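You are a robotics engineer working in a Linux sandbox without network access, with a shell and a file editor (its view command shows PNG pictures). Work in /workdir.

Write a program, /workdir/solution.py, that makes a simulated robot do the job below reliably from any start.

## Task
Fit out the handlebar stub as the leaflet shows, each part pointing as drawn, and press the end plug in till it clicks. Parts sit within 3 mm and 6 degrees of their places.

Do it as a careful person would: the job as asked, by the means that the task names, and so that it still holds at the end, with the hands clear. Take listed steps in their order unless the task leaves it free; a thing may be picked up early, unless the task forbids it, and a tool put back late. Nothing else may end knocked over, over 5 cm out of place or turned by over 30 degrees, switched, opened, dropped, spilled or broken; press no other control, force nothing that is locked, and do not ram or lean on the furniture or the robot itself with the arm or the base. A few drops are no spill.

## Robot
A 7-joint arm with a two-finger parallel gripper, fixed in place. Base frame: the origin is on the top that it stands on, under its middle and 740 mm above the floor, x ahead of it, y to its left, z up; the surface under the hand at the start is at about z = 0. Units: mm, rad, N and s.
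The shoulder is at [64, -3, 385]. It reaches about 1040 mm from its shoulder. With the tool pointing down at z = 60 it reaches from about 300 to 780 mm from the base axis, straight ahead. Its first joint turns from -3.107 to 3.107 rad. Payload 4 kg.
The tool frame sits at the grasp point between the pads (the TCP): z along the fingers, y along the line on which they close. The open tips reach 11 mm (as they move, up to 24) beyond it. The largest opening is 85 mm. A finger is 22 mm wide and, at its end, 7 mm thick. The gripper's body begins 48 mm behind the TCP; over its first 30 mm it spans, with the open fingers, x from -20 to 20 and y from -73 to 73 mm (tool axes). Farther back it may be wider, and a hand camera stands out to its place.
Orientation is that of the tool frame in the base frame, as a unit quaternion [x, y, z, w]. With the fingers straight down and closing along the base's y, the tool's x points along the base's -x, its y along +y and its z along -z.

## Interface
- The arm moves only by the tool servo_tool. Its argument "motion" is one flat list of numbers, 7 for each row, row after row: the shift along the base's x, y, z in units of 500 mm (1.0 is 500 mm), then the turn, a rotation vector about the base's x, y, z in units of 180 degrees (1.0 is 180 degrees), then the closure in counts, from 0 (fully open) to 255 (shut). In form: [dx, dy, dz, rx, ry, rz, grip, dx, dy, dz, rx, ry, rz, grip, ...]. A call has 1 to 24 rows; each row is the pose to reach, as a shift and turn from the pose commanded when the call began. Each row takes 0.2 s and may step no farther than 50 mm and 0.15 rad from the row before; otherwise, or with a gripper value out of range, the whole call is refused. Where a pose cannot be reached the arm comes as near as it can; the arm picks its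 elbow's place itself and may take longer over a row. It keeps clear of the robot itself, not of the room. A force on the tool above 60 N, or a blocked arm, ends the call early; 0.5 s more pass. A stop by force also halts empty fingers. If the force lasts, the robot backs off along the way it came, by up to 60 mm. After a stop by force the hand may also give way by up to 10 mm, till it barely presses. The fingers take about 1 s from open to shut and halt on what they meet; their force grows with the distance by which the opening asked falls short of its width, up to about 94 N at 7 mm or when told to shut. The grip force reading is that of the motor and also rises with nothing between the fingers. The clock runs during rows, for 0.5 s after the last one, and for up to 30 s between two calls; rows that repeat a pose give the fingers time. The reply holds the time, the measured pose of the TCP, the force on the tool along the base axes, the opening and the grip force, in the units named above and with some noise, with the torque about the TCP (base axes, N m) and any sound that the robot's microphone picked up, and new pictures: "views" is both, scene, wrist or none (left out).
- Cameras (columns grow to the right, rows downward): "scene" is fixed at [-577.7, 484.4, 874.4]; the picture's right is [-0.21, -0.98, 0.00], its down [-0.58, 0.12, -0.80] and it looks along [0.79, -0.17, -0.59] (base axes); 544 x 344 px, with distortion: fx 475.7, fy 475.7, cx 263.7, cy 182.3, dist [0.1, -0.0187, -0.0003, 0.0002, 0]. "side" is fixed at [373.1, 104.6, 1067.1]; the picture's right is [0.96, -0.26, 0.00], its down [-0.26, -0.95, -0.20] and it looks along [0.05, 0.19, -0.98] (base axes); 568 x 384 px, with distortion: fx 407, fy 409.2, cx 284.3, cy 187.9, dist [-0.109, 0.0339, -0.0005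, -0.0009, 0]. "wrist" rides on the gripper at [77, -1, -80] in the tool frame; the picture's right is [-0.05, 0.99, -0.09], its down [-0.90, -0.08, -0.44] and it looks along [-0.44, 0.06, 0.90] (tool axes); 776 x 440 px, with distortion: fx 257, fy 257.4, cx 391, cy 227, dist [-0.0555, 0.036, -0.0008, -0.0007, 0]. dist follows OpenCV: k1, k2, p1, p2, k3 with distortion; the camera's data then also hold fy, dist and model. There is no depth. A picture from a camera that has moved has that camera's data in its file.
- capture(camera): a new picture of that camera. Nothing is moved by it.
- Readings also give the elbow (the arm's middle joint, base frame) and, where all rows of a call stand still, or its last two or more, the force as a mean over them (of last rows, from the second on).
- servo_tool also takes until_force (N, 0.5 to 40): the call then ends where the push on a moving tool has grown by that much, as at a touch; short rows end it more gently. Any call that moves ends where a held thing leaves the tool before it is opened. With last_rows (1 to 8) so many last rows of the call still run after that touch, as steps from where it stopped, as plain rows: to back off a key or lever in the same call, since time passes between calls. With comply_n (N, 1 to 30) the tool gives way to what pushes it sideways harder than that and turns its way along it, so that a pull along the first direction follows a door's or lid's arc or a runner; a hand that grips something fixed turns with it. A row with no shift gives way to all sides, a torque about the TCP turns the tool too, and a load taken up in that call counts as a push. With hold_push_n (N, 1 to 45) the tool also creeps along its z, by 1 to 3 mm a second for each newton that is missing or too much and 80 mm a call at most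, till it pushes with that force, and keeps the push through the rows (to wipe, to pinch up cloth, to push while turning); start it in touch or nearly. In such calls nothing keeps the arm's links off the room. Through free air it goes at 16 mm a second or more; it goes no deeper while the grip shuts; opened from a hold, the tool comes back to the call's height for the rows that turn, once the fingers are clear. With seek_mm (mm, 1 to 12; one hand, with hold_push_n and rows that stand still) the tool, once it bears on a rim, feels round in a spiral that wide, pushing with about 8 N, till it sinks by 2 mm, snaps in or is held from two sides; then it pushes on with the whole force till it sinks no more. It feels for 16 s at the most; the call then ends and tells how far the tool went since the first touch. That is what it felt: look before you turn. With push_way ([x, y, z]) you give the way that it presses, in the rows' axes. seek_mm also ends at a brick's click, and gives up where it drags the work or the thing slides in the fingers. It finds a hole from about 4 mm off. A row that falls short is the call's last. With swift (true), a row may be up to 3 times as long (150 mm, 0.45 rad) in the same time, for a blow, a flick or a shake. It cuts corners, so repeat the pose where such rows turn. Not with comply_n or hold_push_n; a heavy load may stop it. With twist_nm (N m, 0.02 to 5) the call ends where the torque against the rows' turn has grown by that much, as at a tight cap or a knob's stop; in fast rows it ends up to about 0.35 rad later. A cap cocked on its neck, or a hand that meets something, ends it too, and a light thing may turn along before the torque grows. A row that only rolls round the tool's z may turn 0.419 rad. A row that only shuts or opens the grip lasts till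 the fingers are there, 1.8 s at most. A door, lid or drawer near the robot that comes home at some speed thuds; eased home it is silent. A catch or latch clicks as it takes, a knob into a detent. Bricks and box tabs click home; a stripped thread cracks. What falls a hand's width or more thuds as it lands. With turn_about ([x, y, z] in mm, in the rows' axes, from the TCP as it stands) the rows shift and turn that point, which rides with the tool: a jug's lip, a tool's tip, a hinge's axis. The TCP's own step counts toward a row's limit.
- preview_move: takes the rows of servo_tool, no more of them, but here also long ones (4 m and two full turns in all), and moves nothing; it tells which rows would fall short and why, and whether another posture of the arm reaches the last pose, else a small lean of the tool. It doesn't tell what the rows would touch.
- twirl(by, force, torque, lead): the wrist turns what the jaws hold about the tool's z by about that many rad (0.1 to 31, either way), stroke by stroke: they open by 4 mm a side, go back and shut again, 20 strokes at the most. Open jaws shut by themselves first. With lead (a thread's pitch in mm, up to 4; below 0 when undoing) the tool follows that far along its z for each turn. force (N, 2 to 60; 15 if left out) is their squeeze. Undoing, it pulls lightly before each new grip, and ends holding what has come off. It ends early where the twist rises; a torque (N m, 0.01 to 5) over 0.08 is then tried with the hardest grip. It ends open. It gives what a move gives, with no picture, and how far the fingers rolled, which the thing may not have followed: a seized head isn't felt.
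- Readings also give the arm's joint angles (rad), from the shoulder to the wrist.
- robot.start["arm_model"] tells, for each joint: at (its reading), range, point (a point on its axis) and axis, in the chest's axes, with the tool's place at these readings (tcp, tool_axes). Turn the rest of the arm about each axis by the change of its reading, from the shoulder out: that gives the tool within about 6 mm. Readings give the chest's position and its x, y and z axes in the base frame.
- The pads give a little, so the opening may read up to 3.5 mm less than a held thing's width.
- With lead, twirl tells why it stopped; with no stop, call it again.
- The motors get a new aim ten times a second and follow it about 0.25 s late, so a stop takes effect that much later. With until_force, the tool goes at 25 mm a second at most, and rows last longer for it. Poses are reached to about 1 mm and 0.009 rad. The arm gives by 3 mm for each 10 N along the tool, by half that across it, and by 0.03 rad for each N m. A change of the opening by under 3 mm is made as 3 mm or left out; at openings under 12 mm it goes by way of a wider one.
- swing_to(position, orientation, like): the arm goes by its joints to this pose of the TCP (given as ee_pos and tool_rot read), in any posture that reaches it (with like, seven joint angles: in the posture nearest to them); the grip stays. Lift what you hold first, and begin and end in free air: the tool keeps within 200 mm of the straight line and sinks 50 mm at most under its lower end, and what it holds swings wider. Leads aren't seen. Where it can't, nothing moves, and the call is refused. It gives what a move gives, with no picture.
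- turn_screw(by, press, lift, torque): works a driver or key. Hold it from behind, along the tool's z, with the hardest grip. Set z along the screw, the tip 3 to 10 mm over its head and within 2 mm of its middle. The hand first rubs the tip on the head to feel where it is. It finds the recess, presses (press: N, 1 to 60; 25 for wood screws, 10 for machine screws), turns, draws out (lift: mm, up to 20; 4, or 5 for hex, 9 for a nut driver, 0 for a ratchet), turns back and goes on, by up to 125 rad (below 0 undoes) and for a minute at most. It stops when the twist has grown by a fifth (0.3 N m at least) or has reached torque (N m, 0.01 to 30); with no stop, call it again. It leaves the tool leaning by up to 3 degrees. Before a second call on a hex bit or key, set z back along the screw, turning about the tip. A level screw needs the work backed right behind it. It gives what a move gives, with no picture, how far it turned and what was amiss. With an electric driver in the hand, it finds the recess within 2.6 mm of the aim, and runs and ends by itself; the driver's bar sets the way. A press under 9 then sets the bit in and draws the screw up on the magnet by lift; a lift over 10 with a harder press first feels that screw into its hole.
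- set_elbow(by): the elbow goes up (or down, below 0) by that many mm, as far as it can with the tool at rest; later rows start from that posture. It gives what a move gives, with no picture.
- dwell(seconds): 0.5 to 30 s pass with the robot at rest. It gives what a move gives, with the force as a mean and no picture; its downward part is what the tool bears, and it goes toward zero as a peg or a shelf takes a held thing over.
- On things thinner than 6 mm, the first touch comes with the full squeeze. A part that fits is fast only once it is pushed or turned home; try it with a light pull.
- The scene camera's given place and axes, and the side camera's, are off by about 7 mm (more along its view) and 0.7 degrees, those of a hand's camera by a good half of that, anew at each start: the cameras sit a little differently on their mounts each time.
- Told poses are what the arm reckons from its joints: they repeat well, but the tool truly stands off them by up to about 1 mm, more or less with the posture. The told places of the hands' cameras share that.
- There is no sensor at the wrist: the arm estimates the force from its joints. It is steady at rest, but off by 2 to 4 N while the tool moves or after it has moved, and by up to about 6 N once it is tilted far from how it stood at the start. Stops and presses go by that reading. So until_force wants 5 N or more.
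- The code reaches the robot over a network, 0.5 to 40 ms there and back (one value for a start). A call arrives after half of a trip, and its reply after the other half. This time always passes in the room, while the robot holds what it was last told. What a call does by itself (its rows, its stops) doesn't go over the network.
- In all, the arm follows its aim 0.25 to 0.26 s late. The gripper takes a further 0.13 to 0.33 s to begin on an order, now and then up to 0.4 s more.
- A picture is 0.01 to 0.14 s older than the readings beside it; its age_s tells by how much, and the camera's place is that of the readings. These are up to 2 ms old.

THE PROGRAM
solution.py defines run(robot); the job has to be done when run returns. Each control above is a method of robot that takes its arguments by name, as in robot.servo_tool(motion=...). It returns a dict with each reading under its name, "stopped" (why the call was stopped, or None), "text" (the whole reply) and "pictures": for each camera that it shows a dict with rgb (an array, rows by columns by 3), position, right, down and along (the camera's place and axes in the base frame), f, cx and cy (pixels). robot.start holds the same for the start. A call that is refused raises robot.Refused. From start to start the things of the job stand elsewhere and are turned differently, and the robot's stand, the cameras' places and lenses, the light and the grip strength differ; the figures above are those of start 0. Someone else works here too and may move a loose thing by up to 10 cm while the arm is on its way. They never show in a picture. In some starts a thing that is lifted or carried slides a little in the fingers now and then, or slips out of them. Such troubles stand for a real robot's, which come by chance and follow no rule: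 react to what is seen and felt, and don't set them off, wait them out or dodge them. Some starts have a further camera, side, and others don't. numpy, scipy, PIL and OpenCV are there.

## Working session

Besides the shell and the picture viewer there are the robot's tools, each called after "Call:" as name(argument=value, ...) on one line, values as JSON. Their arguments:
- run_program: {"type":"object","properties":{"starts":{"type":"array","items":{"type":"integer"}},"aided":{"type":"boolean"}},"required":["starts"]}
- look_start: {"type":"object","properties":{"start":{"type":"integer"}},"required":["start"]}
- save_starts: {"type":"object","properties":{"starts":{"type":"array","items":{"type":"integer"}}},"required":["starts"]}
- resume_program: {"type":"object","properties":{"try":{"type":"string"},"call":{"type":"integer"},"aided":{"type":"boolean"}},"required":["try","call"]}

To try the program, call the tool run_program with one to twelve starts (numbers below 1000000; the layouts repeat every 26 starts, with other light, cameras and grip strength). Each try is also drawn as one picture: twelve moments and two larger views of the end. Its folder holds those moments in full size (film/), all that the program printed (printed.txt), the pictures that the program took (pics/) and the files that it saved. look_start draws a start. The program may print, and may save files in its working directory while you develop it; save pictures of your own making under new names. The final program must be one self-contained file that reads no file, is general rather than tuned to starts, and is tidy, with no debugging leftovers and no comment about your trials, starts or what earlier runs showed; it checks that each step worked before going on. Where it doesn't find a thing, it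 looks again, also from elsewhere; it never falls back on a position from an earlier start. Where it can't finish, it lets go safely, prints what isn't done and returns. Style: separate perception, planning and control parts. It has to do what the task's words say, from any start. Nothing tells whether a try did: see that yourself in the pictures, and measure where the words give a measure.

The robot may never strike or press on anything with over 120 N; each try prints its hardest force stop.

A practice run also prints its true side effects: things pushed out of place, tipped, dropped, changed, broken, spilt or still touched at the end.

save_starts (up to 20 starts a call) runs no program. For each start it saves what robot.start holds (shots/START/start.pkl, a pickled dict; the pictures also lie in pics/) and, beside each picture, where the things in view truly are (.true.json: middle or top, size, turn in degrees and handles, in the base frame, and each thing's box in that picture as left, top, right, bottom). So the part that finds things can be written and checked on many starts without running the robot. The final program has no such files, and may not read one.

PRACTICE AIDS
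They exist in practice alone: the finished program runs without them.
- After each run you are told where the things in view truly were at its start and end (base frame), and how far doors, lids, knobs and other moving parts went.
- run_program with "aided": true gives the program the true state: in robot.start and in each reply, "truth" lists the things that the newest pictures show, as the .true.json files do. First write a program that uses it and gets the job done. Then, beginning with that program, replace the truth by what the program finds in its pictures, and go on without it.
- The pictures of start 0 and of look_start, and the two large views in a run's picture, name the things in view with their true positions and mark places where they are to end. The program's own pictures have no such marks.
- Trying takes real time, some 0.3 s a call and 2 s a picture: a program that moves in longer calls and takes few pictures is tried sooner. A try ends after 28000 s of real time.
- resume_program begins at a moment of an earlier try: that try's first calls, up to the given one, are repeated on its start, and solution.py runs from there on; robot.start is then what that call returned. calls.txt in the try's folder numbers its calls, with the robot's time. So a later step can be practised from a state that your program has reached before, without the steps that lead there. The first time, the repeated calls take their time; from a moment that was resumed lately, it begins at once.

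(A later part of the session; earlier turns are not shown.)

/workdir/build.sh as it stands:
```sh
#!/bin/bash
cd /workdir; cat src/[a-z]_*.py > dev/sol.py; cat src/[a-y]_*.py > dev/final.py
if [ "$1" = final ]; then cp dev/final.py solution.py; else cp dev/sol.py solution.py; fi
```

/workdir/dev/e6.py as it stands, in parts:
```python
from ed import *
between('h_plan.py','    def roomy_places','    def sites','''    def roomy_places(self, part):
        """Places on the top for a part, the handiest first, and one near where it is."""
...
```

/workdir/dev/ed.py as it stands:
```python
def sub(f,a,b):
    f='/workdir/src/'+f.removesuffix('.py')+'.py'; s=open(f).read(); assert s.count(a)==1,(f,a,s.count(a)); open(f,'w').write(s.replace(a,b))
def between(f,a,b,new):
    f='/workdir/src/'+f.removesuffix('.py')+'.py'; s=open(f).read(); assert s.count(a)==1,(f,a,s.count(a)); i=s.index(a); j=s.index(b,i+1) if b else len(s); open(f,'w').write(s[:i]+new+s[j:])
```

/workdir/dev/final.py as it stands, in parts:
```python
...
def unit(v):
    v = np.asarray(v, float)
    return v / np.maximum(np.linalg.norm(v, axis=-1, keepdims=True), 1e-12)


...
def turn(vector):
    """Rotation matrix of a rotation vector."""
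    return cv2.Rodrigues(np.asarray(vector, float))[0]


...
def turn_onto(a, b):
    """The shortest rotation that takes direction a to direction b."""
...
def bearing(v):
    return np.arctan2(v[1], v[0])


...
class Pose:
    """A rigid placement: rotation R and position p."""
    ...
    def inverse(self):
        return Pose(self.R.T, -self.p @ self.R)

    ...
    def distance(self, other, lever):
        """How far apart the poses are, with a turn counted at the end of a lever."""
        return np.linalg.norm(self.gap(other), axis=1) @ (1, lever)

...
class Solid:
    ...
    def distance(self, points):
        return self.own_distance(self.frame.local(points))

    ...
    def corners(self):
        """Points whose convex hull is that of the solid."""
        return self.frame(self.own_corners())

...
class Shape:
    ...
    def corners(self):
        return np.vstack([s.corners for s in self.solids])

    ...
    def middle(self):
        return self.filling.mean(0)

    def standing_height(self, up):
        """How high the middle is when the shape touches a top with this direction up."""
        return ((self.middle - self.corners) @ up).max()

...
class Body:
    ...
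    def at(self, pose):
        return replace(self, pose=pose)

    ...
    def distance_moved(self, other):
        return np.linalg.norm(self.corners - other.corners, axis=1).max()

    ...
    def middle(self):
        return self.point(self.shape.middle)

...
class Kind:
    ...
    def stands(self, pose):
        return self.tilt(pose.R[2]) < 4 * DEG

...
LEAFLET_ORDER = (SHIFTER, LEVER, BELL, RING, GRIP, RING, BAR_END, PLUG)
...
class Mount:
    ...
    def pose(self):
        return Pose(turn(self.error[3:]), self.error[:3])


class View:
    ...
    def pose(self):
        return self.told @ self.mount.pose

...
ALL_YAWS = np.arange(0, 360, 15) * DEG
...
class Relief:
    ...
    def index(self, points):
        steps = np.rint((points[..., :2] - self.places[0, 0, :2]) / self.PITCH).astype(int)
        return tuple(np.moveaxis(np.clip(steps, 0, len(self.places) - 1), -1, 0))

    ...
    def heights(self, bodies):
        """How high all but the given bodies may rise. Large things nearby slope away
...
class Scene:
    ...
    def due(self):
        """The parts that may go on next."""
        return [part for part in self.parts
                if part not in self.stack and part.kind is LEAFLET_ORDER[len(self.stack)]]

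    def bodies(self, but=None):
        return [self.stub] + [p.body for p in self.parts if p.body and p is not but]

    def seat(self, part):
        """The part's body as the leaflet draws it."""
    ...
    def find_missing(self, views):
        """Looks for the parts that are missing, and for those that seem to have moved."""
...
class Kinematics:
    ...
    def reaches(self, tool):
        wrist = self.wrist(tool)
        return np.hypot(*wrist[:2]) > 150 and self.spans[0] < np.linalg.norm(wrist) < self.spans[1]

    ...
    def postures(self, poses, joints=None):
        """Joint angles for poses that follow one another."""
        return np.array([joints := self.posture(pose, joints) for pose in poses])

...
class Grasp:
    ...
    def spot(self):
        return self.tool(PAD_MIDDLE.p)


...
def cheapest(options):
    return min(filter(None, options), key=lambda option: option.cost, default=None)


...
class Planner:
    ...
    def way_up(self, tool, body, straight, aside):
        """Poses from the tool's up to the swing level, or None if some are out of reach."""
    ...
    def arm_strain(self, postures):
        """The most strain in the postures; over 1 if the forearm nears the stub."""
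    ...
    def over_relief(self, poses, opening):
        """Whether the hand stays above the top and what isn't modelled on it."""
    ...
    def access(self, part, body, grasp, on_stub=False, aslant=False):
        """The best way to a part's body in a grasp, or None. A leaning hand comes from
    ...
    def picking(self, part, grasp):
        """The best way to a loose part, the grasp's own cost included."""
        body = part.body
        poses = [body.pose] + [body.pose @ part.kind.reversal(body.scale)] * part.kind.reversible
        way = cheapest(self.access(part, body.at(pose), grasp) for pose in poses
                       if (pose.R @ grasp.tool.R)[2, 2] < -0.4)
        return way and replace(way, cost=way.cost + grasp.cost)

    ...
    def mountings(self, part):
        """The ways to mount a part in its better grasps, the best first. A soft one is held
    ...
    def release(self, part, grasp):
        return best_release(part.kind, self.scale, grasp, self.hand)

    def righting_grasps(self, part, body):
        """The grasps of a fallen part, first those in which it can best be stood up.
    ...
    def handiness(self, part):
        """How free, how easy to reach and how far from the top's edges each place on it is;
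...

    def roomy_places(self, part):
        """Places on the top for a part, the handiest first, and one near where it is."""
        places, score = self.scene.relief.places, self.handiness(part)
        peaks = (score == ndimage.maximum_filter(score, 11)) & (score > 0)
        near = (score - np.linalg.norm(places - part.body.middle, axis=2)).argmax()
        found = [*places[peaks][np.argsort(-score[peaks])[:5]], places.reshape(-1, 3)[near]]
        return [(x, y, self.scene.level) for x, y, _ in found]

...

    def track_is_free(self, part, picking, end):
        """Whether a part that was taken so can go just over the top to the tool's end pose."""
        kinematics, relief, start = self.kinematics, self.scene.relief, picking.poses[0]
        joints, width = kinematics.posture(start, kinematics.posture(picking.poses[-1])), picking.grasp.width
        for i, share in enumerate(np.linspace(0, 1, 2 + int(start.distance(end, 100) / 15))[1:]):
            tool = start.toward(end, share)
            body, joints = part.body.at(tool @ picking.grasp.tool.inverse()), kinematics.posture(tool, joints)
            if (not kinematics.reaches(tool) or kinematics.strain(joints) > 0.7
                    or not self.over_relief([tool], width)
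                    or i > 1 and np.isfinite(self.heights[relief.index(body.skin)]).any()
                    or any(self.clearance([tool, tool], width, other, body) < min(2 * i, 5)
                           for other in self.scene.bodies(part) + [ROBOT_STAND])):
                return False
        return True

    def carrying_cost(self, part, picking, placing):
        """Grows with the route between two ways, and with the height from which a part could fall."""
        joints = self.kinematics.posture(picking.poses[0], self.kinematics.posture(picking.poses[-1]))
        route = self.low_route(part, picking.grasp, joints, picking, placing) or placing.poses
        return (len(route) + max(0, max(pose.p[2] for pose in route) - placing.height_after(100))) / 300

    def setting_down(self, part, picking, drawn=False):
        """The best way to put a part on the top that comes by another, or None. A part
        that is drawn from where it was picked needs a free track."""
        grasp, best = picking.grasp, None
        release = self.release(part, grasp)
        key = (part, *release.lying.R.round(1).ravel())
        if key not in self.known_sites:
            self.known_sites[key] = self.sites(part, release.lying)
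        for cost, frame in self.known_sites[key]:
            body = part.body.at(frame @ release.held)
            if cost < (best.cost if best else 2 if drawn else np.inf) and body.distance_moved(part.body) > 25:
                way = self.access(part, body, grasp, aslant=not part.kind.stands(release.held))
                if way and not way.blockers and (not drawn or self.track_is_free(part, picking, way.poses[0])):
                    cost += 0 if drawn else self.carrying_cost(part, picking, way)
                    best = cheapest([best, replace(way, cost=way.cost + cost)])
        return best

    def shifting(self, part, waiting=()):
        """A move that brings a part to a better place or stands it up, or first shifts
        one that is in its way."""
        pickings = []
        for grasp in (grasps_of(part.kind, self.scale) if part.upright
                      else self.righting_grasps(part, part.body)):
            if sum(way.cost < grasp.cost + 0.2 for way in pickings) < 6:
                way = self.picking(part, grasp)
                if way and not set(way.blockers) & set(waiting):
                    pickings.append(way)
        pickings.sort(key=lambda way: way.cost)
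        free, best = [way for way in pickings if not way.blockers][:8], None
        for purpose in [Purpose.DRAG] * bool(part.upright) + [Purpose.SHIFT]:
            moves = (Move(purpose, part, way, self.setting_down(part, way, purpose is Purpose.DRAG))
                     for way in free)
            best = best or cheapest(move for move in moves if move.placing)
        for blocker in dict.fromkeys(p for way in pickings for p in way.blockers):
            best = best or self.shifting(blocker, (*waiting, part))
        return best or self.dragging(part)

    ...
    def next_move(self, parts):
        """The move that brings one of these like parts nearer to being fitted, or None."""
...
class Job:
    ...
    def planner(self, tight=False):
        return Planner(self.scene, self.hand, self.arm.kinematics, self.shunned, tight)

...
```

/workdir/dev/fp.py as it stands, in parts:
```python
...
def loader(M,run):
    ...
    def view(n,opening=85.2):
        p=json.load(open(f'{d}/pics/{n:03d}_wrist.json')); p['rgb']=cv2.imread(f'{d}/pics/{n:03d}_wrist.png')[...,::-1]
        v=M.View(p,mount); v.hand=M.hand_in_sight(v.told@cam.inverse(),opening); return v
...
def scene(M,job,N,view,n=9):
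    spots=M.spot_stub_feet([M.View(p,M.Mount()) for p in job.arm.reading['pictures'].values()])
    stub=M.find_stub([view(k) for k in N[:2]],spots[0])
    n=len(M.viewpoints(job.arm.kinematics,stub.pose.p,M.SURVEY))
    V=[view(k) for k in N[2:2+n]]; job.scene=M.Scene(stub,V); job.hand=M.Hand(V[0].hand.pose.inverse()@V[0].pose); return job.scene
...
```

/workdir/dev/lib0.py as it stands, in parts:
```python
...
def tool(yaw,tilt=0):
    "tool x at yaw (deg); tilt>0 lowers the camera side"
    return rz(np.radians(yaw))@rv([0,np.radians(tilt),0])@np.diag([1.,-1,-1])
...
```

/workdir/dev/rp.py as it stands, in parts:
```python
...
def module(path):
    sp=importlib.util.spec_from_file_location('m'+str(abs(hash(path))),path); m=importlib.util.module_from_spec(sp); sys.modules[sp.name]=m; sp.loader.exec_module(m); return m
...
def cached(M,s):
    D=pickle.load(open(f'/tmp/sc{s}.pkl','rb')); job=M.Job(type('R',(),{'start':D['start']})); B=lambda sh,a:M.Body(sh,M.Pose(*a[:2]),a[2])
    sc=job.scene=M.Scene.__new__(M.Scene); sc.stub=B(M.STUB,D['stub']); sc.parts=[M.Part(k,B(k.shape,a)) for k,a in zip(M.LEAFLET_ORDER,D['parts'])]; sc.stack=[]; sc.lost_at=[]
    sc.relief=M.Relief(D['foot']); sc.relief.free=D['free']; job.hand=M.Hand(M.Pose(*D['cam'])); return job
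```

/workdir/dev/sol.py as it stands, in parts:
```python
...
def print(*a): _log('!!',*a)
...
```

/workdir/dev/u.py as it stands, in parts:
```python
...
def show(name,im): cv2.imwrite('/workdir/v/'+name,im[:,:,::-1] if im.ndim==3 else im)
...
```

View /workdir/v/a.jpg

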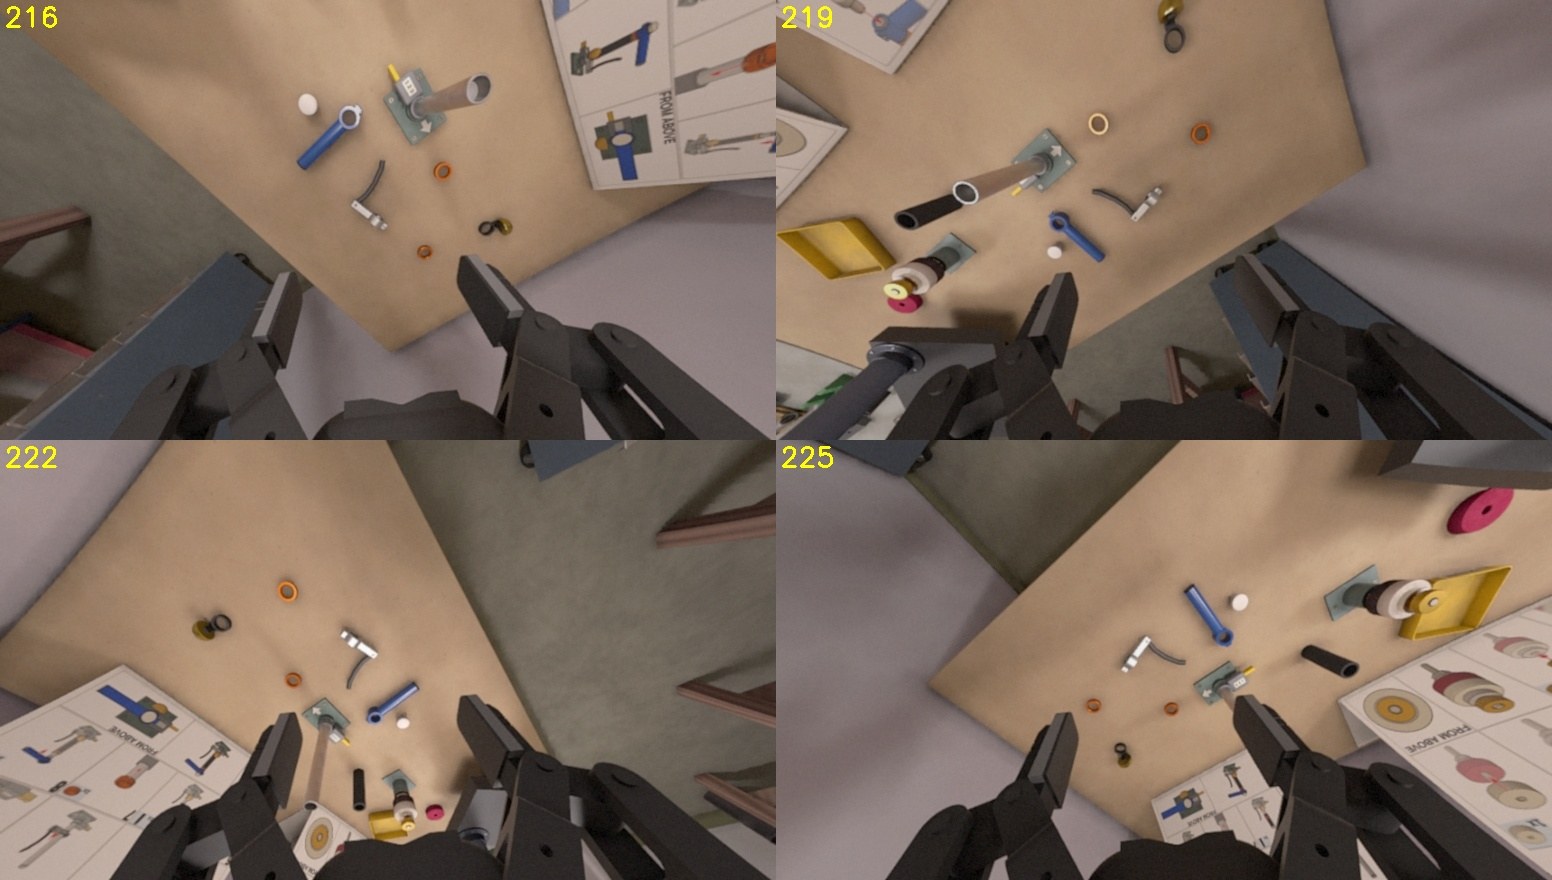

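```bash
cd /workdir/dev && cat > t115.py <<'E'
from fp import *
import time
M=module('/workdir/dev/final.py'); job,N,view=loader(M,'103_start169'); sc=scene(M,job,N,view)
p=sc.parts[0]; sc.stack.append(p); p.body=sc.seat(p)
lever=sc.parts[1]
B=lambda b: b and (b.middle.round(1),b.pose.R[2].round(2),round(b.bottom,1))
S_=[]
for S in ([128,132,135,139],[179,182,185,189],[216,219,222,225]):
    lever.body=None; sc.find_missing([view(n) for n in S]); print(B(lever.body)); S_.append((lever.body.pose.R,lever.body.pose.p))
A=lambda b:(b.pose.R,b.pose.p,b.scale)
v=view(N[0]); cam=v.hand.pose.inverse()@v.pose
pickle.dump(dict(start=job.arm.robot.start,stub=A(sc.stub),parts=[A(p.body) for p in sc.parts],foot=sc.relief.places[90,90],free=sc.relief.free,cam=(cam.R,cam.p),levers=S_),open('/tmp/sc169.pkl','wb'))
E
python t115.py; cat > t116.py <<'E'
from fp import *
import time
M=module('/workdir/dev/final.py'); job=cached(M,169); sc=job.scene; sc.stack.append(sc.parts[0]); lever=sc.parts[1]
pl=job.planner()
print('places',np.round(pl.roomy_places(lever)))
G=pl.righting_grasps(lever,lever.body); print(len(G))
n=0
for g in G:
    w=pl.picking(lever,g)
    if w:
        r=pl.release(lever,g); t=r.held@g.tool
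        print(g.spot.round(),round(g.width),'cost',round(g.cost,2),round(w.cost,2),[b.kind.name for b in w.blockers],'rel',round(r.cost,2),'tilt',round(np.degrees(np.arccos(r.held.R[2,2]))),'tool lean',round(np.degrees(np.arccos(-t.R[2,2]))),'cam up',t.R[2,0].round(2),'z',t.p[2].round(), bool(pl.setting_down(lever,w)))
        n+=1
        if n>40: break
E
python t116.py
```

```text
(array([332.3, 525.1,   7.1]), array([-0.12,  0.99, -0.05]), np.float64(-4.9))
(array([329.1, 522.4,   7.2]), array([-0.14,  0.99, -0.03]), np.float64(-4.3))
(array([370.5, 502. ,   7.2]), array([-0.13,  0.99, -0.03]), np.float64(-4.3))
places [[352. 504.  -4.]
 [124. 420.  -4.]
 [ 52. 576.  -4.]
 [ -8. 570.  -4.]
 [ 94. 510.  -4.]
 [364. 504.  -4.]]
1764
[45.  4. 48.] 10 cost 0.87 0.87 [] rel 0.08 tilt 0 tool lean 82 cam up 0.99 z 50.0 False
[45.  5. 49.] 10 cost 0.92 1.23 [] rel 0.08 tilt 0 tool lean 77 cam up 0.97 z 52.0 False
[45.  3. 48.] 10 cost 1.2 1.2 [] rel 0.45 tilt 5 tool lean 82 cam up 0.99 z 51.0 False
[45.  2. 48.] 10 cost 1.21 1.21 [] rel 0.51 tilt 10 tool lean 82 cam up 0.99 z 51.0 False
[45.  4. 54.] 10 cost 1.37 1.53 [] rel 0.08 tilt 0 tool lean 82 cam up 0.99 z 56.0 False
[45.  6. 48.] 10 cost 1.41 1.88 [] rel 0.46 tilt 5 tool lean 62 cam up -0.88 z 56.0 False
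[45.  5. 50.] 10 cost 1.42 1.42 [] rel 0.52 tilt 10 tool lean 62 cam up -0.88 z 58.0 False
[45.  4. 43.] 10 cost 1.42 1.42 [] rel 0.08 tilt 0 tool lean 77 cam up 0.97 z 46.0 False
[49.  3. 75.] 10 cost 1.43 1.72 [] rel 0.08 tilt 0 tool lean 92 cam up 0.97 z 75.0 False
[45.  5. 44.] 10 cost 1.47 1.85 [] rel 0.08 tilt 0 tool lean 72 cam up 0.95 z 48.0 False
[45.  3. 53.] 10 cost 1.7 1.7 [] rel 0.45 tilt 5 tool lean 82 cam up 0.99 z 56.0 False
[46.  2. 53.] 10 cost 1.71 1.71 [] rel 0.51 tilt 10 tool lean 82 cam up 0.99 z 56.0 False
[45.  4. 43.] 10 cost 1.75 1.75 [] rel 0.45 tilt 5 tool lean 77 cam up 0.97 z 47.0 False
[45.  3. 42.] 10 cost 1.77 1.77 [] rel 0.52 tilt 10 tool lean 77 cam up 0.97 z 47.0 False
[49.  4. 75.] 10 cost 1.86 1.86 [] rel 0.45 tilt 5 tool lean 92 cam up 0.97 z 75.0 False
[45.  6. 55.] 10 cost 1.92 1.92 [] rel 0.52 tilt 10 tool lean 62 cam up -0.88 z 64.0 False
[48.  3. 70.] 10 cost 1.93 1.93 [] rel 0.08 tilt 0 tool lean 92 cam up 0.97 z 69.0 False
[49.  5. 74.] 10 cost 1.96 1.96 [] rel 0.5 tilt 10 tool lean 92 cam up 0.97 z 75.0 False
[45.  6. 43.] 10 cost 1.97 2.15 [] rel 0.52 tilt 10 tool lean 57 cam up -0.84 z 53.0 False
[49.  6. 77.] 10 cost 1.97 1.97 [] rel 0.47 tilt 5 tool lean 72 cam up -0.93 z 82.0 False
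[49.  5. 76.] 10 cost 1.99 1.99 [] rel 0.53 tilt 10 tool lean 72 cam up -0.93 z 82.0 False
[56.  6. 97.] 10 cost 2.04 2.04 [] rel 0.08 tilt 0 tool lean 87 cam up -0.86 z 97.0 False
[45.  5. 44.] 10 cost 2.07 2.07 [] rel 0.67 tilt 10 tool lean 62 cam up -0.88 z 53.0 False
[50.  6. 82.] 10 cost 2.08 2.2 [] rel 0.08 tilt 0 tool lean 77 cam up -0.95 z 85.0 False
[56.  7. 97.] 10 cost 2.09 2.09 [] rel 0.08 tilt 0 tool lean 83 cam up -0.86 z 99.0 False
[56.  6. 96.] 10 cost 2.21 2.21 [] rel 0.24 tilt 0 tool lean 96 cam up 0.86 z 95.0 False
[48.  4. 70.] 10 cost 2.36 2.36 [] rel 0.45 tilt 5 tool lean 92 cam up 0.97 z 70.0 False
[50.  5. 80.] 10 cost 2.36 2.36 [] rel 0.45 tilt 5 tool lean 92 cam up 0.97 z 81.0 False
[56.  5. 97.] 10 cost 2.37 2.37 [] rel 0.45 tilt 5 tool lean 87 cam up -0.86 z 98.0 False
[50.  6. 82.] 10 cost 2.42 2.42 [] rel 0.46 tilt 5 tool lean 77 cam up -0.95 z 86.0 False
[50.  5. 81.] 10 cost 2.43 2.43 [] rel 0.52 tilt 10 tool lean 77 cam up -0.95 z 85.0 False
[45.  3. 53.] 10 cost 2.45 2.45 [] rel 1.2 tilt 10 tool lean 87 cam up 1.0 z 57.0 False
[55.  7. 95.] 10 cost 2.45 2.45 [] rel 0.43 tilt 5 tool lean 95 cam up 0.86 z 95.0 False
[48.  5. 69.] 10 cost 2.46 2.46 [] rel 0.5 tilt 10 tool lean 92 cam up 0.97 z 70.0 False
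[50.  6. 80.] 10 cost 2.46 2.46 [] rel 0.5 tilt 10 tool lean 92 cam up 0.97 z 80.0 False
[56.  6. 96.] 10 cost 2.46 2.46 [] rel 0.5 tilt 10 tool lean 86 cam up -0.86 z 97.0 False
[48.  6. 71.] 10 cost 2.47 2.47 [] rel 0.47 tilt 5 tool lean 72 cam up -0.93 z 77.0 False
[48.  5. 71.] 10 cost 2.49 2.49 [] rel 0.53 tilt 10 tool lean 72 cam up -0.93 z 77.0 False
[ 59.   7. 102.] 10 cost 2.54 2.54 [] rel 0.08 tilt 0 tool lean 87 cam up -0.86 z 102.0 False
[ 58.   6. 101.] 10 cost 2.54 2.66 [] rel 0.08 tilt 0 tool lean 96 cam up 0.86 z 99.0 True
[55.  7. 96.] 10 cost 2.58 2.58 [] rel 0.51 tilt 10 tool lean 95 cam up 0.85 z 95.0 True
```

```bash
cd /workdir/dev && cat > t117.py <<'E'
from fp import *
import time
M=module('/workdir/dev/final.py'); job=cached(M,169); sc=job.scene; sc.stack.append(sc.parts[0]); lever=sc.parts[1]
pl=job.planner(); K=job.arm.kinematics
G=pl.righting_grasps(lever,lever.body)
g=next(g for g in G if pl.picking(lever,g)); r=pl.release(lever,g)
for place in [(352,504),(420,570),(380,440),(400,640),(330,380)]:
  out=[]
  for yaw in M.ALL_YAWS:
    body=lever.body.at(M.Pose(M.turn(M.Z*yaw),(*place,sc.level))@r.held); tool=body.pose@g.tool
    back=round(np.degrees(M.bearing(-tool.R[:,2])))
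    if not K.reaches(tool): continue
    poses=pl.way_up(tool,body,60,0*M.Z)
    if not poses: out.append(f'{back}:up'); continue
    s=pl.arm_strain(K.postures(M.Pose(tool.R,p) for p in np.linspace(poses[-1].p,tool.p,4)))
    if s>1: out.append(f'{back}:strain'); continue
    if not pl.over_relief(poses,19): out.append(f'{back}:relief'); continue
    w=pl.access(lever,body,g)
    out.append(f'{back}:'+('fixed' if not w else str([b.kind.name for b in w.blockers])))
  print(place,*out)
h=np.clip(np.nan_to_num(pl.heights,neginf=-20)+20,0,255).astype(np.uint8)
s=pl.handiness(lever); s=np.clip((s-200)*1.5,0,255).astype(np.uint8)
im=np.hstack([h,s]); show('a.jpg',cv2.resize(np.dstack([im]*3),None,fx=4,fy=4,interpolation=0))
E
python t117.py
```

```text
(352, 504) 157:relief 172:fixed -173:fixed -158:strain -143:strain -128:strain -113:fixed -98:relief -83:strain -68:relief -53:relief -38:relief
(420, 570) 172:fixed -173:fixed -158:fixed -143:[] -128:strain -113:strain -98:strain -83:relief -68:relief -53:relief
(380, 440) 142:fixed 157:fixed 172:['rubber grip', 'bar end'] -173:relief -158:strain -143:fixed -128:up -113:up -98:relief -83:strain -68:relief -53:relief -38:relief
(400, 640) -173:['lock ring'] -158:fixed -143:fixed -128:[] -113:[] -98:[] -83:fixed -68:relief -53:relief
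(330, 380) 127:strain 142:fixed 157:['rubber grip', 'bar end'] 172:strain -173:strain -158:strain -143:up -113:up -98:up -83:relief -68:strain -53:relief -38:relief -23:relief
```

View /workdir/v/a.jpg

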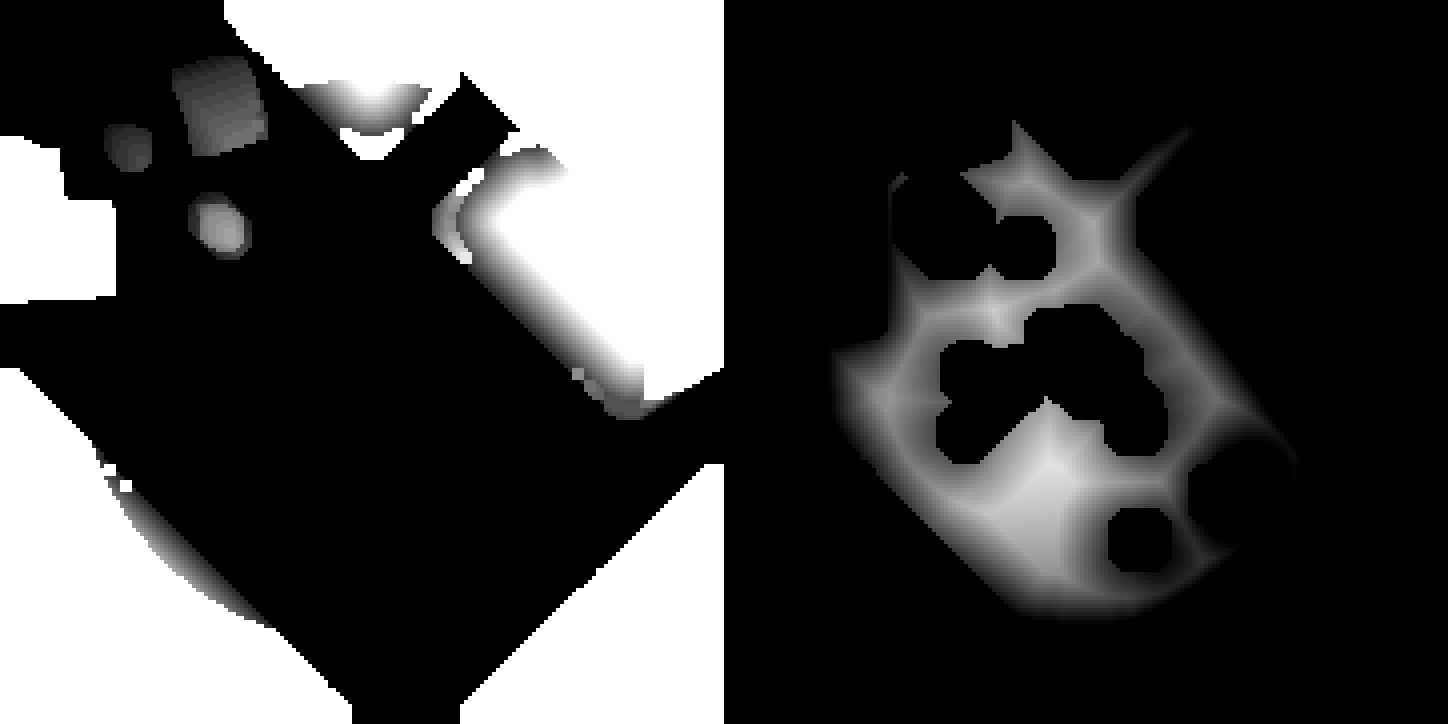

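```bash
cd /workdir/dev && ls /tmp/sc*.pkl | wc -l; ls /tmp/sc*.pkl | tr '\n' ' '; grep -l "cached(" *.py; cat t90.py | head -60; cat sc.py
```

```text
24
/tmp/sc0.pkl /tmp/sc1.pkl /tmp/sc10.pkl /tmp/sc11.pkl /tmp/sc12.pkl /tmp/sc13.pkl /tmp/sc14.pkl /tmp/sc169.pkl /tmp/sc17.pkl /tmp/sc18.pkl /tmp/sc19.pkl /tmp/sc2.pkl /tmp/sc20.pkl /tmp/sc22.pkl /tmp/sc23.pkl /tmp/sc24.pkl /tmp/sc25.pkl /tmp/sc3.pkl /tmp/sc4.pkl /tmp/sc5.pkl /tmp/sc6.pkl /tmp/sc7.pkl /tmp/sc8.pkl /tmp/sc9.pkl rp.py
t116.py
t117.py
t54.py
t61.py
t64.py
t71.py
t91.py
t92.py
from rp import *
d=rundir('077_start66'); open('/tmp/x.py','w').write(open('/workdir/dev/sol.py').read().replace('LIGHT_SQUEEZE = 2.5','LIGHT_SQUEEZE = 2.7')+open('/workdir/dev/x_ease.py').read())
M=module('/tmp/x.py'); rec=pickle.load(open(d+'/rec.pkl','rb'))
job=M.Job(M._Proxy(Replay(rec,53)))
try: job.run()
except End: pass
print('\n'.join(M._LOG[-5:]))
"""cached scenes"""
from d import *
import os
def save_scene(name,sc,start,cam):
    os.makedirs('/workdir/dev/sc',exist_ok=True)
    pickle.dump(dict(stub=(sc.stub.pose.R,sc.stub.pose.p,sc.stub.scale),parts=[(p.kind.name,p.body and (p.body.pose.R,p.body.pose.p)) for p in sc.parts],free=np.packbits(sc.relief.free),foot=sc.relief.places[90,90],start={k:v for k,v in start.items() if k!='pictures'},cam=(cam.R,cam.p)),open(f'/workdir/dev/sc/{name}.pkl','wb'))
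def load_scene(name):
    D=pickle.load(open(f'/workdir/dev/sc/{name}.pkl','rb')); sc=Scene.__new__(Scene); s=D['stub'][2]
    sc.stub=Body(STUB,Pose(*D['stub'][:2]),s); sc.parts=[Part(KN[n],b and Body(KN[n].shape,Pose(*b),s)) for n,b in D['parts']]; sc.stack=[]; sc.lost_at=[]
    sc.relief=Relief(D['foot']); sc.relief.free=np.unpackbits(D['free'])[:sc.relief.free.size].reshape(sc.relief.free.shape)>0
    return sc,Hand(Pose(*D['cam'])),Kinematics(D['start'])
def names(): return sorted((os.path.basename(f)[:-4] for f in glob.glob('/workdir/dev/sc/*.pkl')),key=int)
if __name__=='__main__':
    if len(sys.argv)==1:
        for s in SS:
            L,V,c=load(s); sc=Scene(find_stub(V[7:8],c),V); save_scene(s,sc,L[0],toolpose(L[1]).inverse()@V[0].pose)
    for s in sys.argv[1:]:
        import rp
        rec=record(s); m=Mount(); A,V=survey_views(rec,m); st=rp.full(rec[0][2])
        c=spot_stub_feet([View(p,Mount()) for p in st['pictures'].values()])[0]
        sc=Scene(find_stub(A,c),V); save_scene(s,sc,st,V[0].hand.pose.inverse()@V[0].pose)
```

```bash
cd /workdir/dev && ls sc | tr '\n' ' '; grep -l "load_scene" *.py | tr '\n' ' '; grep -l "fallen" *.py | tr '\n' ' '; cat t54.py | head -50; grep -n "def settled" -A22 ../src/a_geometry.py
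```

```text
0.pkl 1.pkl 12.pkl 13.pkl 17.pkl 25.pkl 3.pkl 36.pkl 4.pkl 5.pkl 7.pkl 9.pkl map.py sc.py t11.py t17.py t20.py e5.py falls.py final.py final_v1.py final_v2.py final_v3.py final_v4.py sol.py sol_old5.py t20.py t64.py from rp import *
M=module('/workdir/dev/final.py'); job=cached(M,int(sys.argv[1])); sc=job.scene
for p in sc.parts[:int(sys.argv[2])]: job.leave_on_stub(p)
P=job.planner(); part=sc.stack[int(sys.argv[3])]; print(P.scale)
for g in M.grasps_of(part.kind,P.scale):
    f=g.family
    if not eval(sys.argv[4]): continue
    tool=part.body.pose@g.tool
    if not P.kinematics.reaches(tool): print(g.family[1:],'reach'); continue
    poses=P.way_up(tool,part.body,sc.tube_top[2]+30-part.body.bottom,-50*M.heading(M.bearing(tool.R[:,2])))
    if not poses: print(g.family[1:],'noway'); continue
    st=P.arm_strain(M.Pose(tool.R,p) for p in np.linspace(poses[-1].p,tool.p,4))
    print(f[0].centre,g.family[1:],'strain',round(st,2),'own',round(P.clearance([tool]*2,g.width+4,part.body),1),round(P.clearance(poses,g.width+9,part.body),1),'relief',P.over_relief(poses,g.width+9),[round(P.clearance(poses,g.width+9,b)) for b in [sc.stub,M.ROBOT_STAND]+[p.body for p in sc.parts if p is not part]],[round(P.clearance([tool]*2,g.width,p.body)) for p in sc.stack if p is not part])
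375:    def settled(self, *up):
376-        """The direction that points up once the shape has toppled from this one."""
377-        arms = self.skin(2).mean(0) - self.corners
378-        for step in np.geomspace(0.04, 0.002, 400):
379-            up = unit(up - step * unit(arms[np.argmax(arms @ up)]))
380-        return up
381-
382-    def normals(self, points):
383-        return unit(np.stack([self.distance(points + 0.05 * e) - self.distance(points - 0.05 * e)
384-                              for e in (X, Y, Z)], 1))
385-
386-    @lru_cache(256)
387-    def skin(self, pitch):
388-        """Points on the surface, about a pitch apart."""
389-        points = self.grid(pitch, pitch / 4)
390-        depth = self.distance(points)
391-        shell = (depth > -0.3 * pitch) & (depth < 0.7 * pitch)
392-        return points[shell] - depth[shell, None] * self.normals(points[shell])
393-
394-    @cached_property
395-    def paint(self):
396-        """For each colour, points and normals of the surface that has it."""
397-        points = np.random.default_rng(0).permutation(self.skin(3.5))
```

```bash
cd /workdir/dev && cat t64.py; cat t20.py | head -50; cat falls.py | head -30
```

```text
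"""shift plans for fallen parts: old vs new"""
import sys,time; from rp import *
M=module(sys.argv[1]); rng=np.random.default_rng(1); out=[]
for s in (0,2,5,8,11,14,17,22):
    try: job=cached(M,s)
    except FileNotFoundError: continue
    sc=job.scene; K=job.arm.kinematics; inland=sc.relief.depth_in(sc.relief.top)
    for step in range(8):
        part=sc.due[0]
        if step in (1,2,4,6,7) and rng.random()<0.6:
            up=M.unit(np.array(part.kind.fallen[rng.integers(len(part.kind.fallen))],float)); R=M.turn(M.Z*rng.uniform(0,6.28))@M.turn_onto(up,M.Z); sh=part.kind.shape; k=sc.stub.scale
            mid=np.append(part.body.middle[:2],sc.level+0.3+sh.standing_height(R[2])*k); part.body=part.body.at(M.Pose(R,mid-R@sh.middle*k))
            t=time.process_time(); P=job.planner(); mv=P.shifting(part); t=time.process_time()-t
            if mv and mv.purpose.name=='SHIFT':
                j=K.posture(mv.picking.poses[0],K.posture(mv.picking.poses[-1])); r=P.low_route(mv.part,mv.picking.grasp,j,mv.picking,mv.placing)
                out.append(f"{s}{mv.part.kind.name[-4:]} c{mv.cost:.1f} h{r and round(max(p.p[2] for p in r))} d{np.hypot(*(mv.placing.body.middle-mv.part.body.middle)[:2]):.0f} in{inland[sc.relief.index(mv.placing.body.middle)]:.0f} {t:.0f}s")
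            else: out.append(f"{s}{part.kind.name[-4:]} {mv and mv.purpose.name}")
        sc.stack.append(part); part.body=sc.seat(part)
print('\n'.join(out))
"""t20.py kind n : planner on randomly fallen parts"""
from sc import *
from sol import _acc
import resource,faulthandler
kind=globals()[sys.argv[1]]; n=int(sys.argv[2]); res=[]
for t in (map(int,sys.argv[3:]) if sys.argv[3:] else range(n)):
    faulthandler.dump_traceback_later(400,exit=True)
    rng=np.random.default_rng(t); s=names()[t//2%12]; sc,hand,kin=load_scene(s)
    for k in LEAFLET_ORDER[:LEAFLET_ORDER.index(kind)]:
        p=sc.due[0]; p.body=sc.seat(p); sc.stack.append(p)
    part=sc.due[0]; P=Planner(sc,hand,kin); ups=[Z,*kind.fallen]; up=unit(np.array(ups[rng.integers(len(ups))],float)); p0=part.body.middle
    while True:
        R=turn(Z*rng.uniform(0,7))@turn_onto(up,Z); c=p0+(sc.stub.pose.p-p0)*rng.uniform(0,1)**2+rng.normal(0,70,3); c[2]=sc.level+0.3+kind.shape.standing_height(R[2])*sc.stub.scale
        b=part.body.at(Pose(R,c-R@kind.shape.middle*sc.stub.scale))
        if np.isinf(P.heights[sc.relief.index(b.skin)]).all() and all(o.distance(b.skin).min()>0 for o in sc.bodies(part)): break
    if t%2:
        H=ndimage.minimum_filter(sc.relief.heights(sc.bodies()),3); d=2*heading(rng.uniform(0,7))
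        for i in range(200):
            n=b.at(b.pose.shifted(d))
            if not(np.isinf(H[sc.relief.index(n.skin)]).all() and all(o.distance(n.skin).min()>0 for o in sc.bodies(part))): break
            b=n
        c=b.middle
    sc.relief.free[sc.relief.index(part.body.skin)]=True
    part.body=b; out=[]; T=time.time(); tm=0
    for k in range(6):
        t0=time.time(); P=Planner(sc,hand,kin); mv=P.next_move([part]) or out.append('T') or Planner(sc,hand,kin,(),True).next_move([part]); tm=max(tm,time.time()-t0)
        if mv is None: out.append(f'NOPLAN{c[:2].round()}'); break
        if os.environ.get('V'): print(mv.part.kind.name,_acc(mv.picking),_acc(mv.placing))
        if (mv.purpose is Purpose.MOUNT): break
        if mv.purpose is Purpose.DRAG: mv.part.body=mv.placing.body; out.append('drag'); continue
        r=P.release(mv.part,mv.picking.grasp); mv.part.body=mv.placing.body.at(mv.placing.body.pose@r.held.inverse()@r.lying)
        out.append(('' if mv.part is part else mv.part.kind.name[-4:])+f'{np.arccos(r.held.R[2,2])/DEG:.0f}>{np.arccos(min(r.lying.R[2,2],1))/DEG:.0f}')
    else: out.append('LOOP')
    print(f"{t}:s{s} {'xyz'[abs(up).argmax()]}{'-' if up.min()<-0.7 else ''} r{np.hypot(*(c-kin.shoulder)[:2]):.0f} {' '.join(out)} {tm:.0f}s",end=' | ',flush=True)
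print('MB',resource.getrusage(0).ru_maxrss//1000)
"""how far fallen parts travelled, by height of the fall"""
import glob,re,os,numpy as np
rows=[]
for d in sorted(glob.glob('/workdir/runs/0*')):
    if not os.path.exists(d+'/log.txt'): continue
    held=None; name=None; pend=None
    for l in open(d+'/log.txt'):
        m=re.match(r'PLAN (?:\w+ )?(\w+) (stub|SHIFT|DRAG|top|\[)',l)
        if m: name=m[1]
        m=re.search(r'locate (?:\w+ )?(\w+) (None|\[(.*?), (.*?),)',l)
        if m and pend:
            if m[2]!='None': rows.append((m[1],pend[2],np.hypot(float(m[3])-pend[0],float(m[4])-pend[1]),os.path.basename(d))); pend=None
            else: name=m[1]
        m=re.search(r'#(\d+) (\d+)s (\w+).*-> \[(.*?), (.*?), (.*?)\] F .* w (\S+) (\S+)',l)
        if not m: continue
        x,y,z,w,f=map(float,m.groups()[3:])
        if held is None and f>1.5 and w>1: held=z
        elif held and (f<0.5 or w<1):
            if 'left the tool' in l: pend=(x,y,z-held)
            held=None
    if pend: rows.append((str(name),pend[2],-1,os.path.basename(d)))
for k in sorted({r[0] for r in rows}):
    print(k,' '.join(f"{r[1]:.0f}>{r[2]:.0f}"+(f"({r[3]})" if r[2]<0 else '') for r in sorted(rows,key=lambda r:r[1]) if r[0]==k))
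```

```bash
cd /workdir && cp -r src dev/src_v4 && python - <<'E'
import sys
sys.path.insert(0,'/workdir/dev')
from ed import *
between('h_plan.py','    def roomy_places(self','    def track_is_free(self','''    def roomy_places(self, part, anywhere):
        """A few places for a part, or many all over the top: the handiest first, and one near where it is."""
        pitch, window, count = (10, 1, 30) if anywhere else (1, 11, 5)
        places, score = self.scene.relief.places[::pitch, ::pitch], self.handiness(part)[::pitch, ::pitch]
        peaks = (score == ndimage.maximum_filter(score, window)) & (score > 0)
        near = (score - np.linalg.norm(places - part.body.middle, axis=2)).argmax()
        found = [*places[peaks][np.argsort(-score[peaks])[:count]], places.reshape(-1, 3)[near]]
        return [(x, y, self.scene.level) for x, y, _ in found]

    def on_bare_top(self, body):
        return np.isinf(self.heights[self.scene.relief.index(body.skin)]).all()

    def sites(self, part, lying, anywhere):
        """Level frames on the top for a part that will lie so, each with the cost of
        taking it from there as the next move needs, the best first."""
        body, wanted, found = part.body.at(lying), {}, []
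        upright = part.kind.stands(lying)
        for grasp in ([way.grasp for way in self.mountings(part)] if upright
                      else self.righting_grasps(part, body)):
            wanted.setdefault(grasp.family, grasp)
        for rank, place in enumerate(self.roomy_places(part, anywhere)):
            frames = [Pose(turn(Z * yaw), place) for yaw in ALL_YAWS[::2]]
            ways = [cheapest(self.access(part, body.at(frame @ lying), grasp)
                             for grasp in list(wanted.values())[:3]) for frame in frames]
            ways = [cheapest(ways)] * len(ways) if part.kind.round and upright else ways
            found += [((way.cost if way else self.BLOCKED) + rank / 10, frame)
                      for way, frame in zip(ways, frames) if self.on_bare_top(body.at(frame @ lying))]
        return sorted(found, key=lambda option: option[0])

''')
sub('h_plan.py','''        kinematics, relief, start = self.kinematics, self.scene.relief, picking.poses[0]
''','''        kinematics, start = self.kinematics, picking.poses[0]
''')
sub('h_plan.py','or i > 1 and np.isfinite(self.heights[relief.index(body.skin)]).any()','or i > 1 and not self.on_bare_top(body)')
between('h_plan.py','    def setting_down(self','    def shifting(self','''    def setting_down(self, part, picking, drawn=False, anywhere=False):
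        """The best way to put a part on the top that comes by another, or None. A part that
        is drawn from where it was picked needs a free track. One that is carried may go
        anywhere if the handiest places won't do."""
        grasp, best = picking.grasp, None
        release = self.release(part, grasp)
        key = (part, anywhere, *release.lying.R.round(1).ravel())
        if key not in self.known_sites:
            self.known_sites[key] = self.sites(part, release.lying, anywhere)
        for cost, frame in self.known_sites[key]:
            body = part.body.at(frame @ release.held)
            if cost < (best.cost if best else 2 if drawn else np.inf) and body.distance_moved(part.body) > 25:
                way = self.access(part, body, grasp, aslant=not part.kind.stands(release.held))
                if way and not way.blockers and (not drawn or self.track_is_free(part, picking, way.poses[0])):
                    cost += 0 if drawn else self.carrying_cost(part, picking, way)
                    best = cheapest([best, replace(way, cost=way.cost + cost)])
        if drawn or anywhere or best and best.cost < self.BLOCKED:
            return best
        return cheapest([best, self.setting_down(part, picking, anywhere=True)])

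''')
E
./build.sh; cp dev/final_v4.py solution.py
cat > dev/t118.py <<'E'
"""t118.py module kinds t0 t1 : planner on randomly fallen parts"""
from rp import *
import os,time,re
M=module(sys.argv[1]); Z=M.Z; SS=sorted(int(re.findall(r'\d+',f)[0]) for f in glob.glob('/tmp/sc*.pkl'))
def case(kind,t):
    rng=np.random.default_rng([t,len(kind.name)]); s=SS[t%len(SS)]; job=cached(M,s); sc=job.scene
    step=M.LEAFLET_ORDER.index(kind)+2*(kind is M.RING and t%2)
    for k in range(step):
        p=sc.due[0]; sc.relief.free[sc.relief.index(p.body.skin)]=True
        r=np.linalg.norm(sc.relief.places[...,:2]-p.body.middle[:2],axis=2)<np.linalg.norm(p.body.corners[:,:2]-p.body.middle[:2],axis=1).max()+12; sc.relief.free[r&sc.relief.top]=True
        p.body=sc.seat(p); sc.stack.append(p)
    part=sc.due[0]; P=job.planner(); ups=list(kind.fallen); up=M.unit(np.array(ups[rng.integers(len(ups))],float)); p0=part.body.middle
    while True:
        R=M.turn(Z*rng.uniform(0,7))@M.turn_onto(up,Z); c=p0+(sc.stub.pose.p-p0)*rng.uniform(0,1)+rng.normal(0,70,3); c[2]=sc.level+0.3+kind.shape.standing_height(R[2])*sc.stub.scale
        b=part.body.at(M.Pose(R,c-R@kind.shape.middle*sc.stub.scale))
        if np.isinf(P.heights[sc.relief.index(b.skin)]).all() and all(o.distance(b.skin).min()>0 for o in sc.bodies(part)): break
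    r=np.linalg.norm(sc.relief.places[...,:2]-p0[:2],axis=2)<np.linalg.norm(part.body.corners[:,:2]-p0[:2],axis=1).max()+12; sc.relief.free[r&sc.relief.top]=True
    part.body=b
    return s,job,part,up
if __name__=='__main__':
  for t in eval(sys.argv[3]):
   for kn in sys.argv[2].split(','):
    s,job,part,up=case(getattr(M,kn),t); c=part.body.middle; out=[]; tm=0
    for k in range(7):
        t0=time.process_time(); P=job.planner(); mv=P.next_move([part]) or out.append('T') or job.planner(True).next_move([part]); tm=max(tm,time.process_time()-t0)
        if mv is None: out.append(f'NOPLAN'); break
        if mv.purpose.name=='MOUNT': break
        if mv.purpose.name=='DRAG': mv.part.body=mv.placing.body; out.append(('' if mv.part is part else mv.part.kind.name[-4:])+'drag'); continue
        r=P.release(mv.part,mv.picking.grasp); mv.part.body=mv.placing.body.at(mv.placing.body.pose@r.held.inverse()@r.lying)
        if not mv.part.upright: mv.part.tried+=(mv.picking.grasp,)
        out.append(('' if mv.part is part else mv.part.kind.name[-4:])+f'{np.degrees(np.arccos(min(1,r.held.R[2,2]))):.0f}>{np.degrees(np.arccos(min(r.lying.R[2,2],1))):.0f}')
    else: out.append('LOOP')
    print(f"{kn} {t}:s{s} {'xyz'[abs(up).argmax()]}{'-' if up.min()<-0.7 else ''} r{np.hypot(*(c-job.arm.kinematics.shoulder)[:2]):.0f} d{np.hypot(*(c-job.scene.stub.pose.p)[:2]):.0f} {' '.join(out)} {tm:.0f}s",flush=True)
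E
cd dev; python - <<'E'
from rp import *
import time
M=module('/workdir/dev/final.py'); job=cached(M,169); sc=job.scene; sc.stack.append(sc.parts[0]); lever=sc.parts[1]
t=time.time(); mv=job.planner().next_move([lever]); print(mv.purpose,mv.picking.cost,mv.placing.cost,mv.placing.body.middle.round(),time.time()-t)
E
export OMP_NUM_THREADS=1 OPENBLAS_NUM_THREADS=1
cp final.py /tmp/m5.py
nohup python t118.py /tmp/m5.py LEVER,BELL,GRIP "range(24)" > /tmp/a5.txt 2>&1 &
nohup python t118.py /tmp/m5.py SHIFTER,RING,BAR_END,PLUG "range(24)" > /tmp/b5.txt 2>&1 &
sleep 480; cat /tmp/a5.txt /tmp/b5.txt | tr '\n' '|'
```

```text
Purpose.SHIFT 1.4194775367047856 1.114300668817906 [382. 558.  22.] 26.920106649398804
LEVER 0:s0 y r543 d126 10>0 30s|BELL 0:s0 x r499 d89 30>0 19s|GRIP 0:s0 x r466 d120 0>0 6s|LEVER 1:s1 x- r757 d315 0>0 10s|BELL 1:s1 x- r564 d78 15>0 23s|GRIP 1:s1 x r369 d185 0>0 15s|LEVER 2:s2 y- r267 d209 10>0 22s|BELL 2:s2 x r583 d161 15>0 12s|GRIP 2:s2 x r350 d137 0>0 15s|LEVER 3:s3 y- r515 d143 10>0 32s|BELL 3:s3 y r570 d100 0>0 25s|GRIP 3:s3 x r432 d121 0>0 14s|LEVER 4:s4 x- r407 d80 10>0 14s|BELL 4:s4 z- r515 d72 145>144 30>0 25s|GRIP 4:s4 x r635 d149 0>0 9s|LEVER 5:s5 y- r450 d83 0>0 8s|BELL 5:s5 x r656 d322 0>0 10s|GRIP 5:s5 x r459 d79 0>0 16s|LEVER 6:s6 x- r592 d149 0>0 6s|BELL 6:s6 z r569 d124 0>0 11s|GRIP 6:s6 x r242 d206 0>0 8s|LEVER 7:s7 x- r488 d130 0>0 7s|BELL 7:s7 x r469 d205 0>0 12s|GRIP 7:s7 x r294 d201 0>0 7s|LEVER 8:s8 y- r595 d131 10>0 13s|BELL 8:s8 x- r585 d96 10>0 14s|GRIP 8:s8 x r425 d124 0>0 8s|LEVER 9:s9 x- r627 d165 0>0 7s|SHIFTER 0:s0 y- r333 d195 45>0 15s|RING 0:s0 x r569 d133 35>0 31s|BAR_END 0:s0 y r448 d148 30>0 16s|PLUG 0:s0 z- r505 d173 105>68 0>0 17s|SHIFTER 1:s1 y- r550 d67 45>0 28s|RING 1:s1 x r445 d109 30>0 7s|BAR_END 1:s1 y r522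 d149 30>0 5s|PLUG 1:s1 z- r421 d139 105>68 0>0 16s|SHIFTER 2:s2 y r600 d208 40>0 25s|RING 2:s2 x r534 d209 30>0 22s|BAR_END 2:s2 y r474 d167 30>0 6s|PLUG 2:s2 x r341 d119 10>0 7s|SHIFTER 3:s3 y r783 d362 25>0 37s|RING 3:s3 x r368 d139 30>0 9s|BAR_END 3:s3 y r492 d143 30>0 8s|PLUG 3:s3 z- r391 d105 105>68 0>0 20s|SHIFTER 4:s4 z- r621 d143 everdrag 85>90 25>0 50s|RING 4:s4 x r551 d74 30>0 40s|BAR_END 4:s4 y r495 d65 25>0 17s|
```

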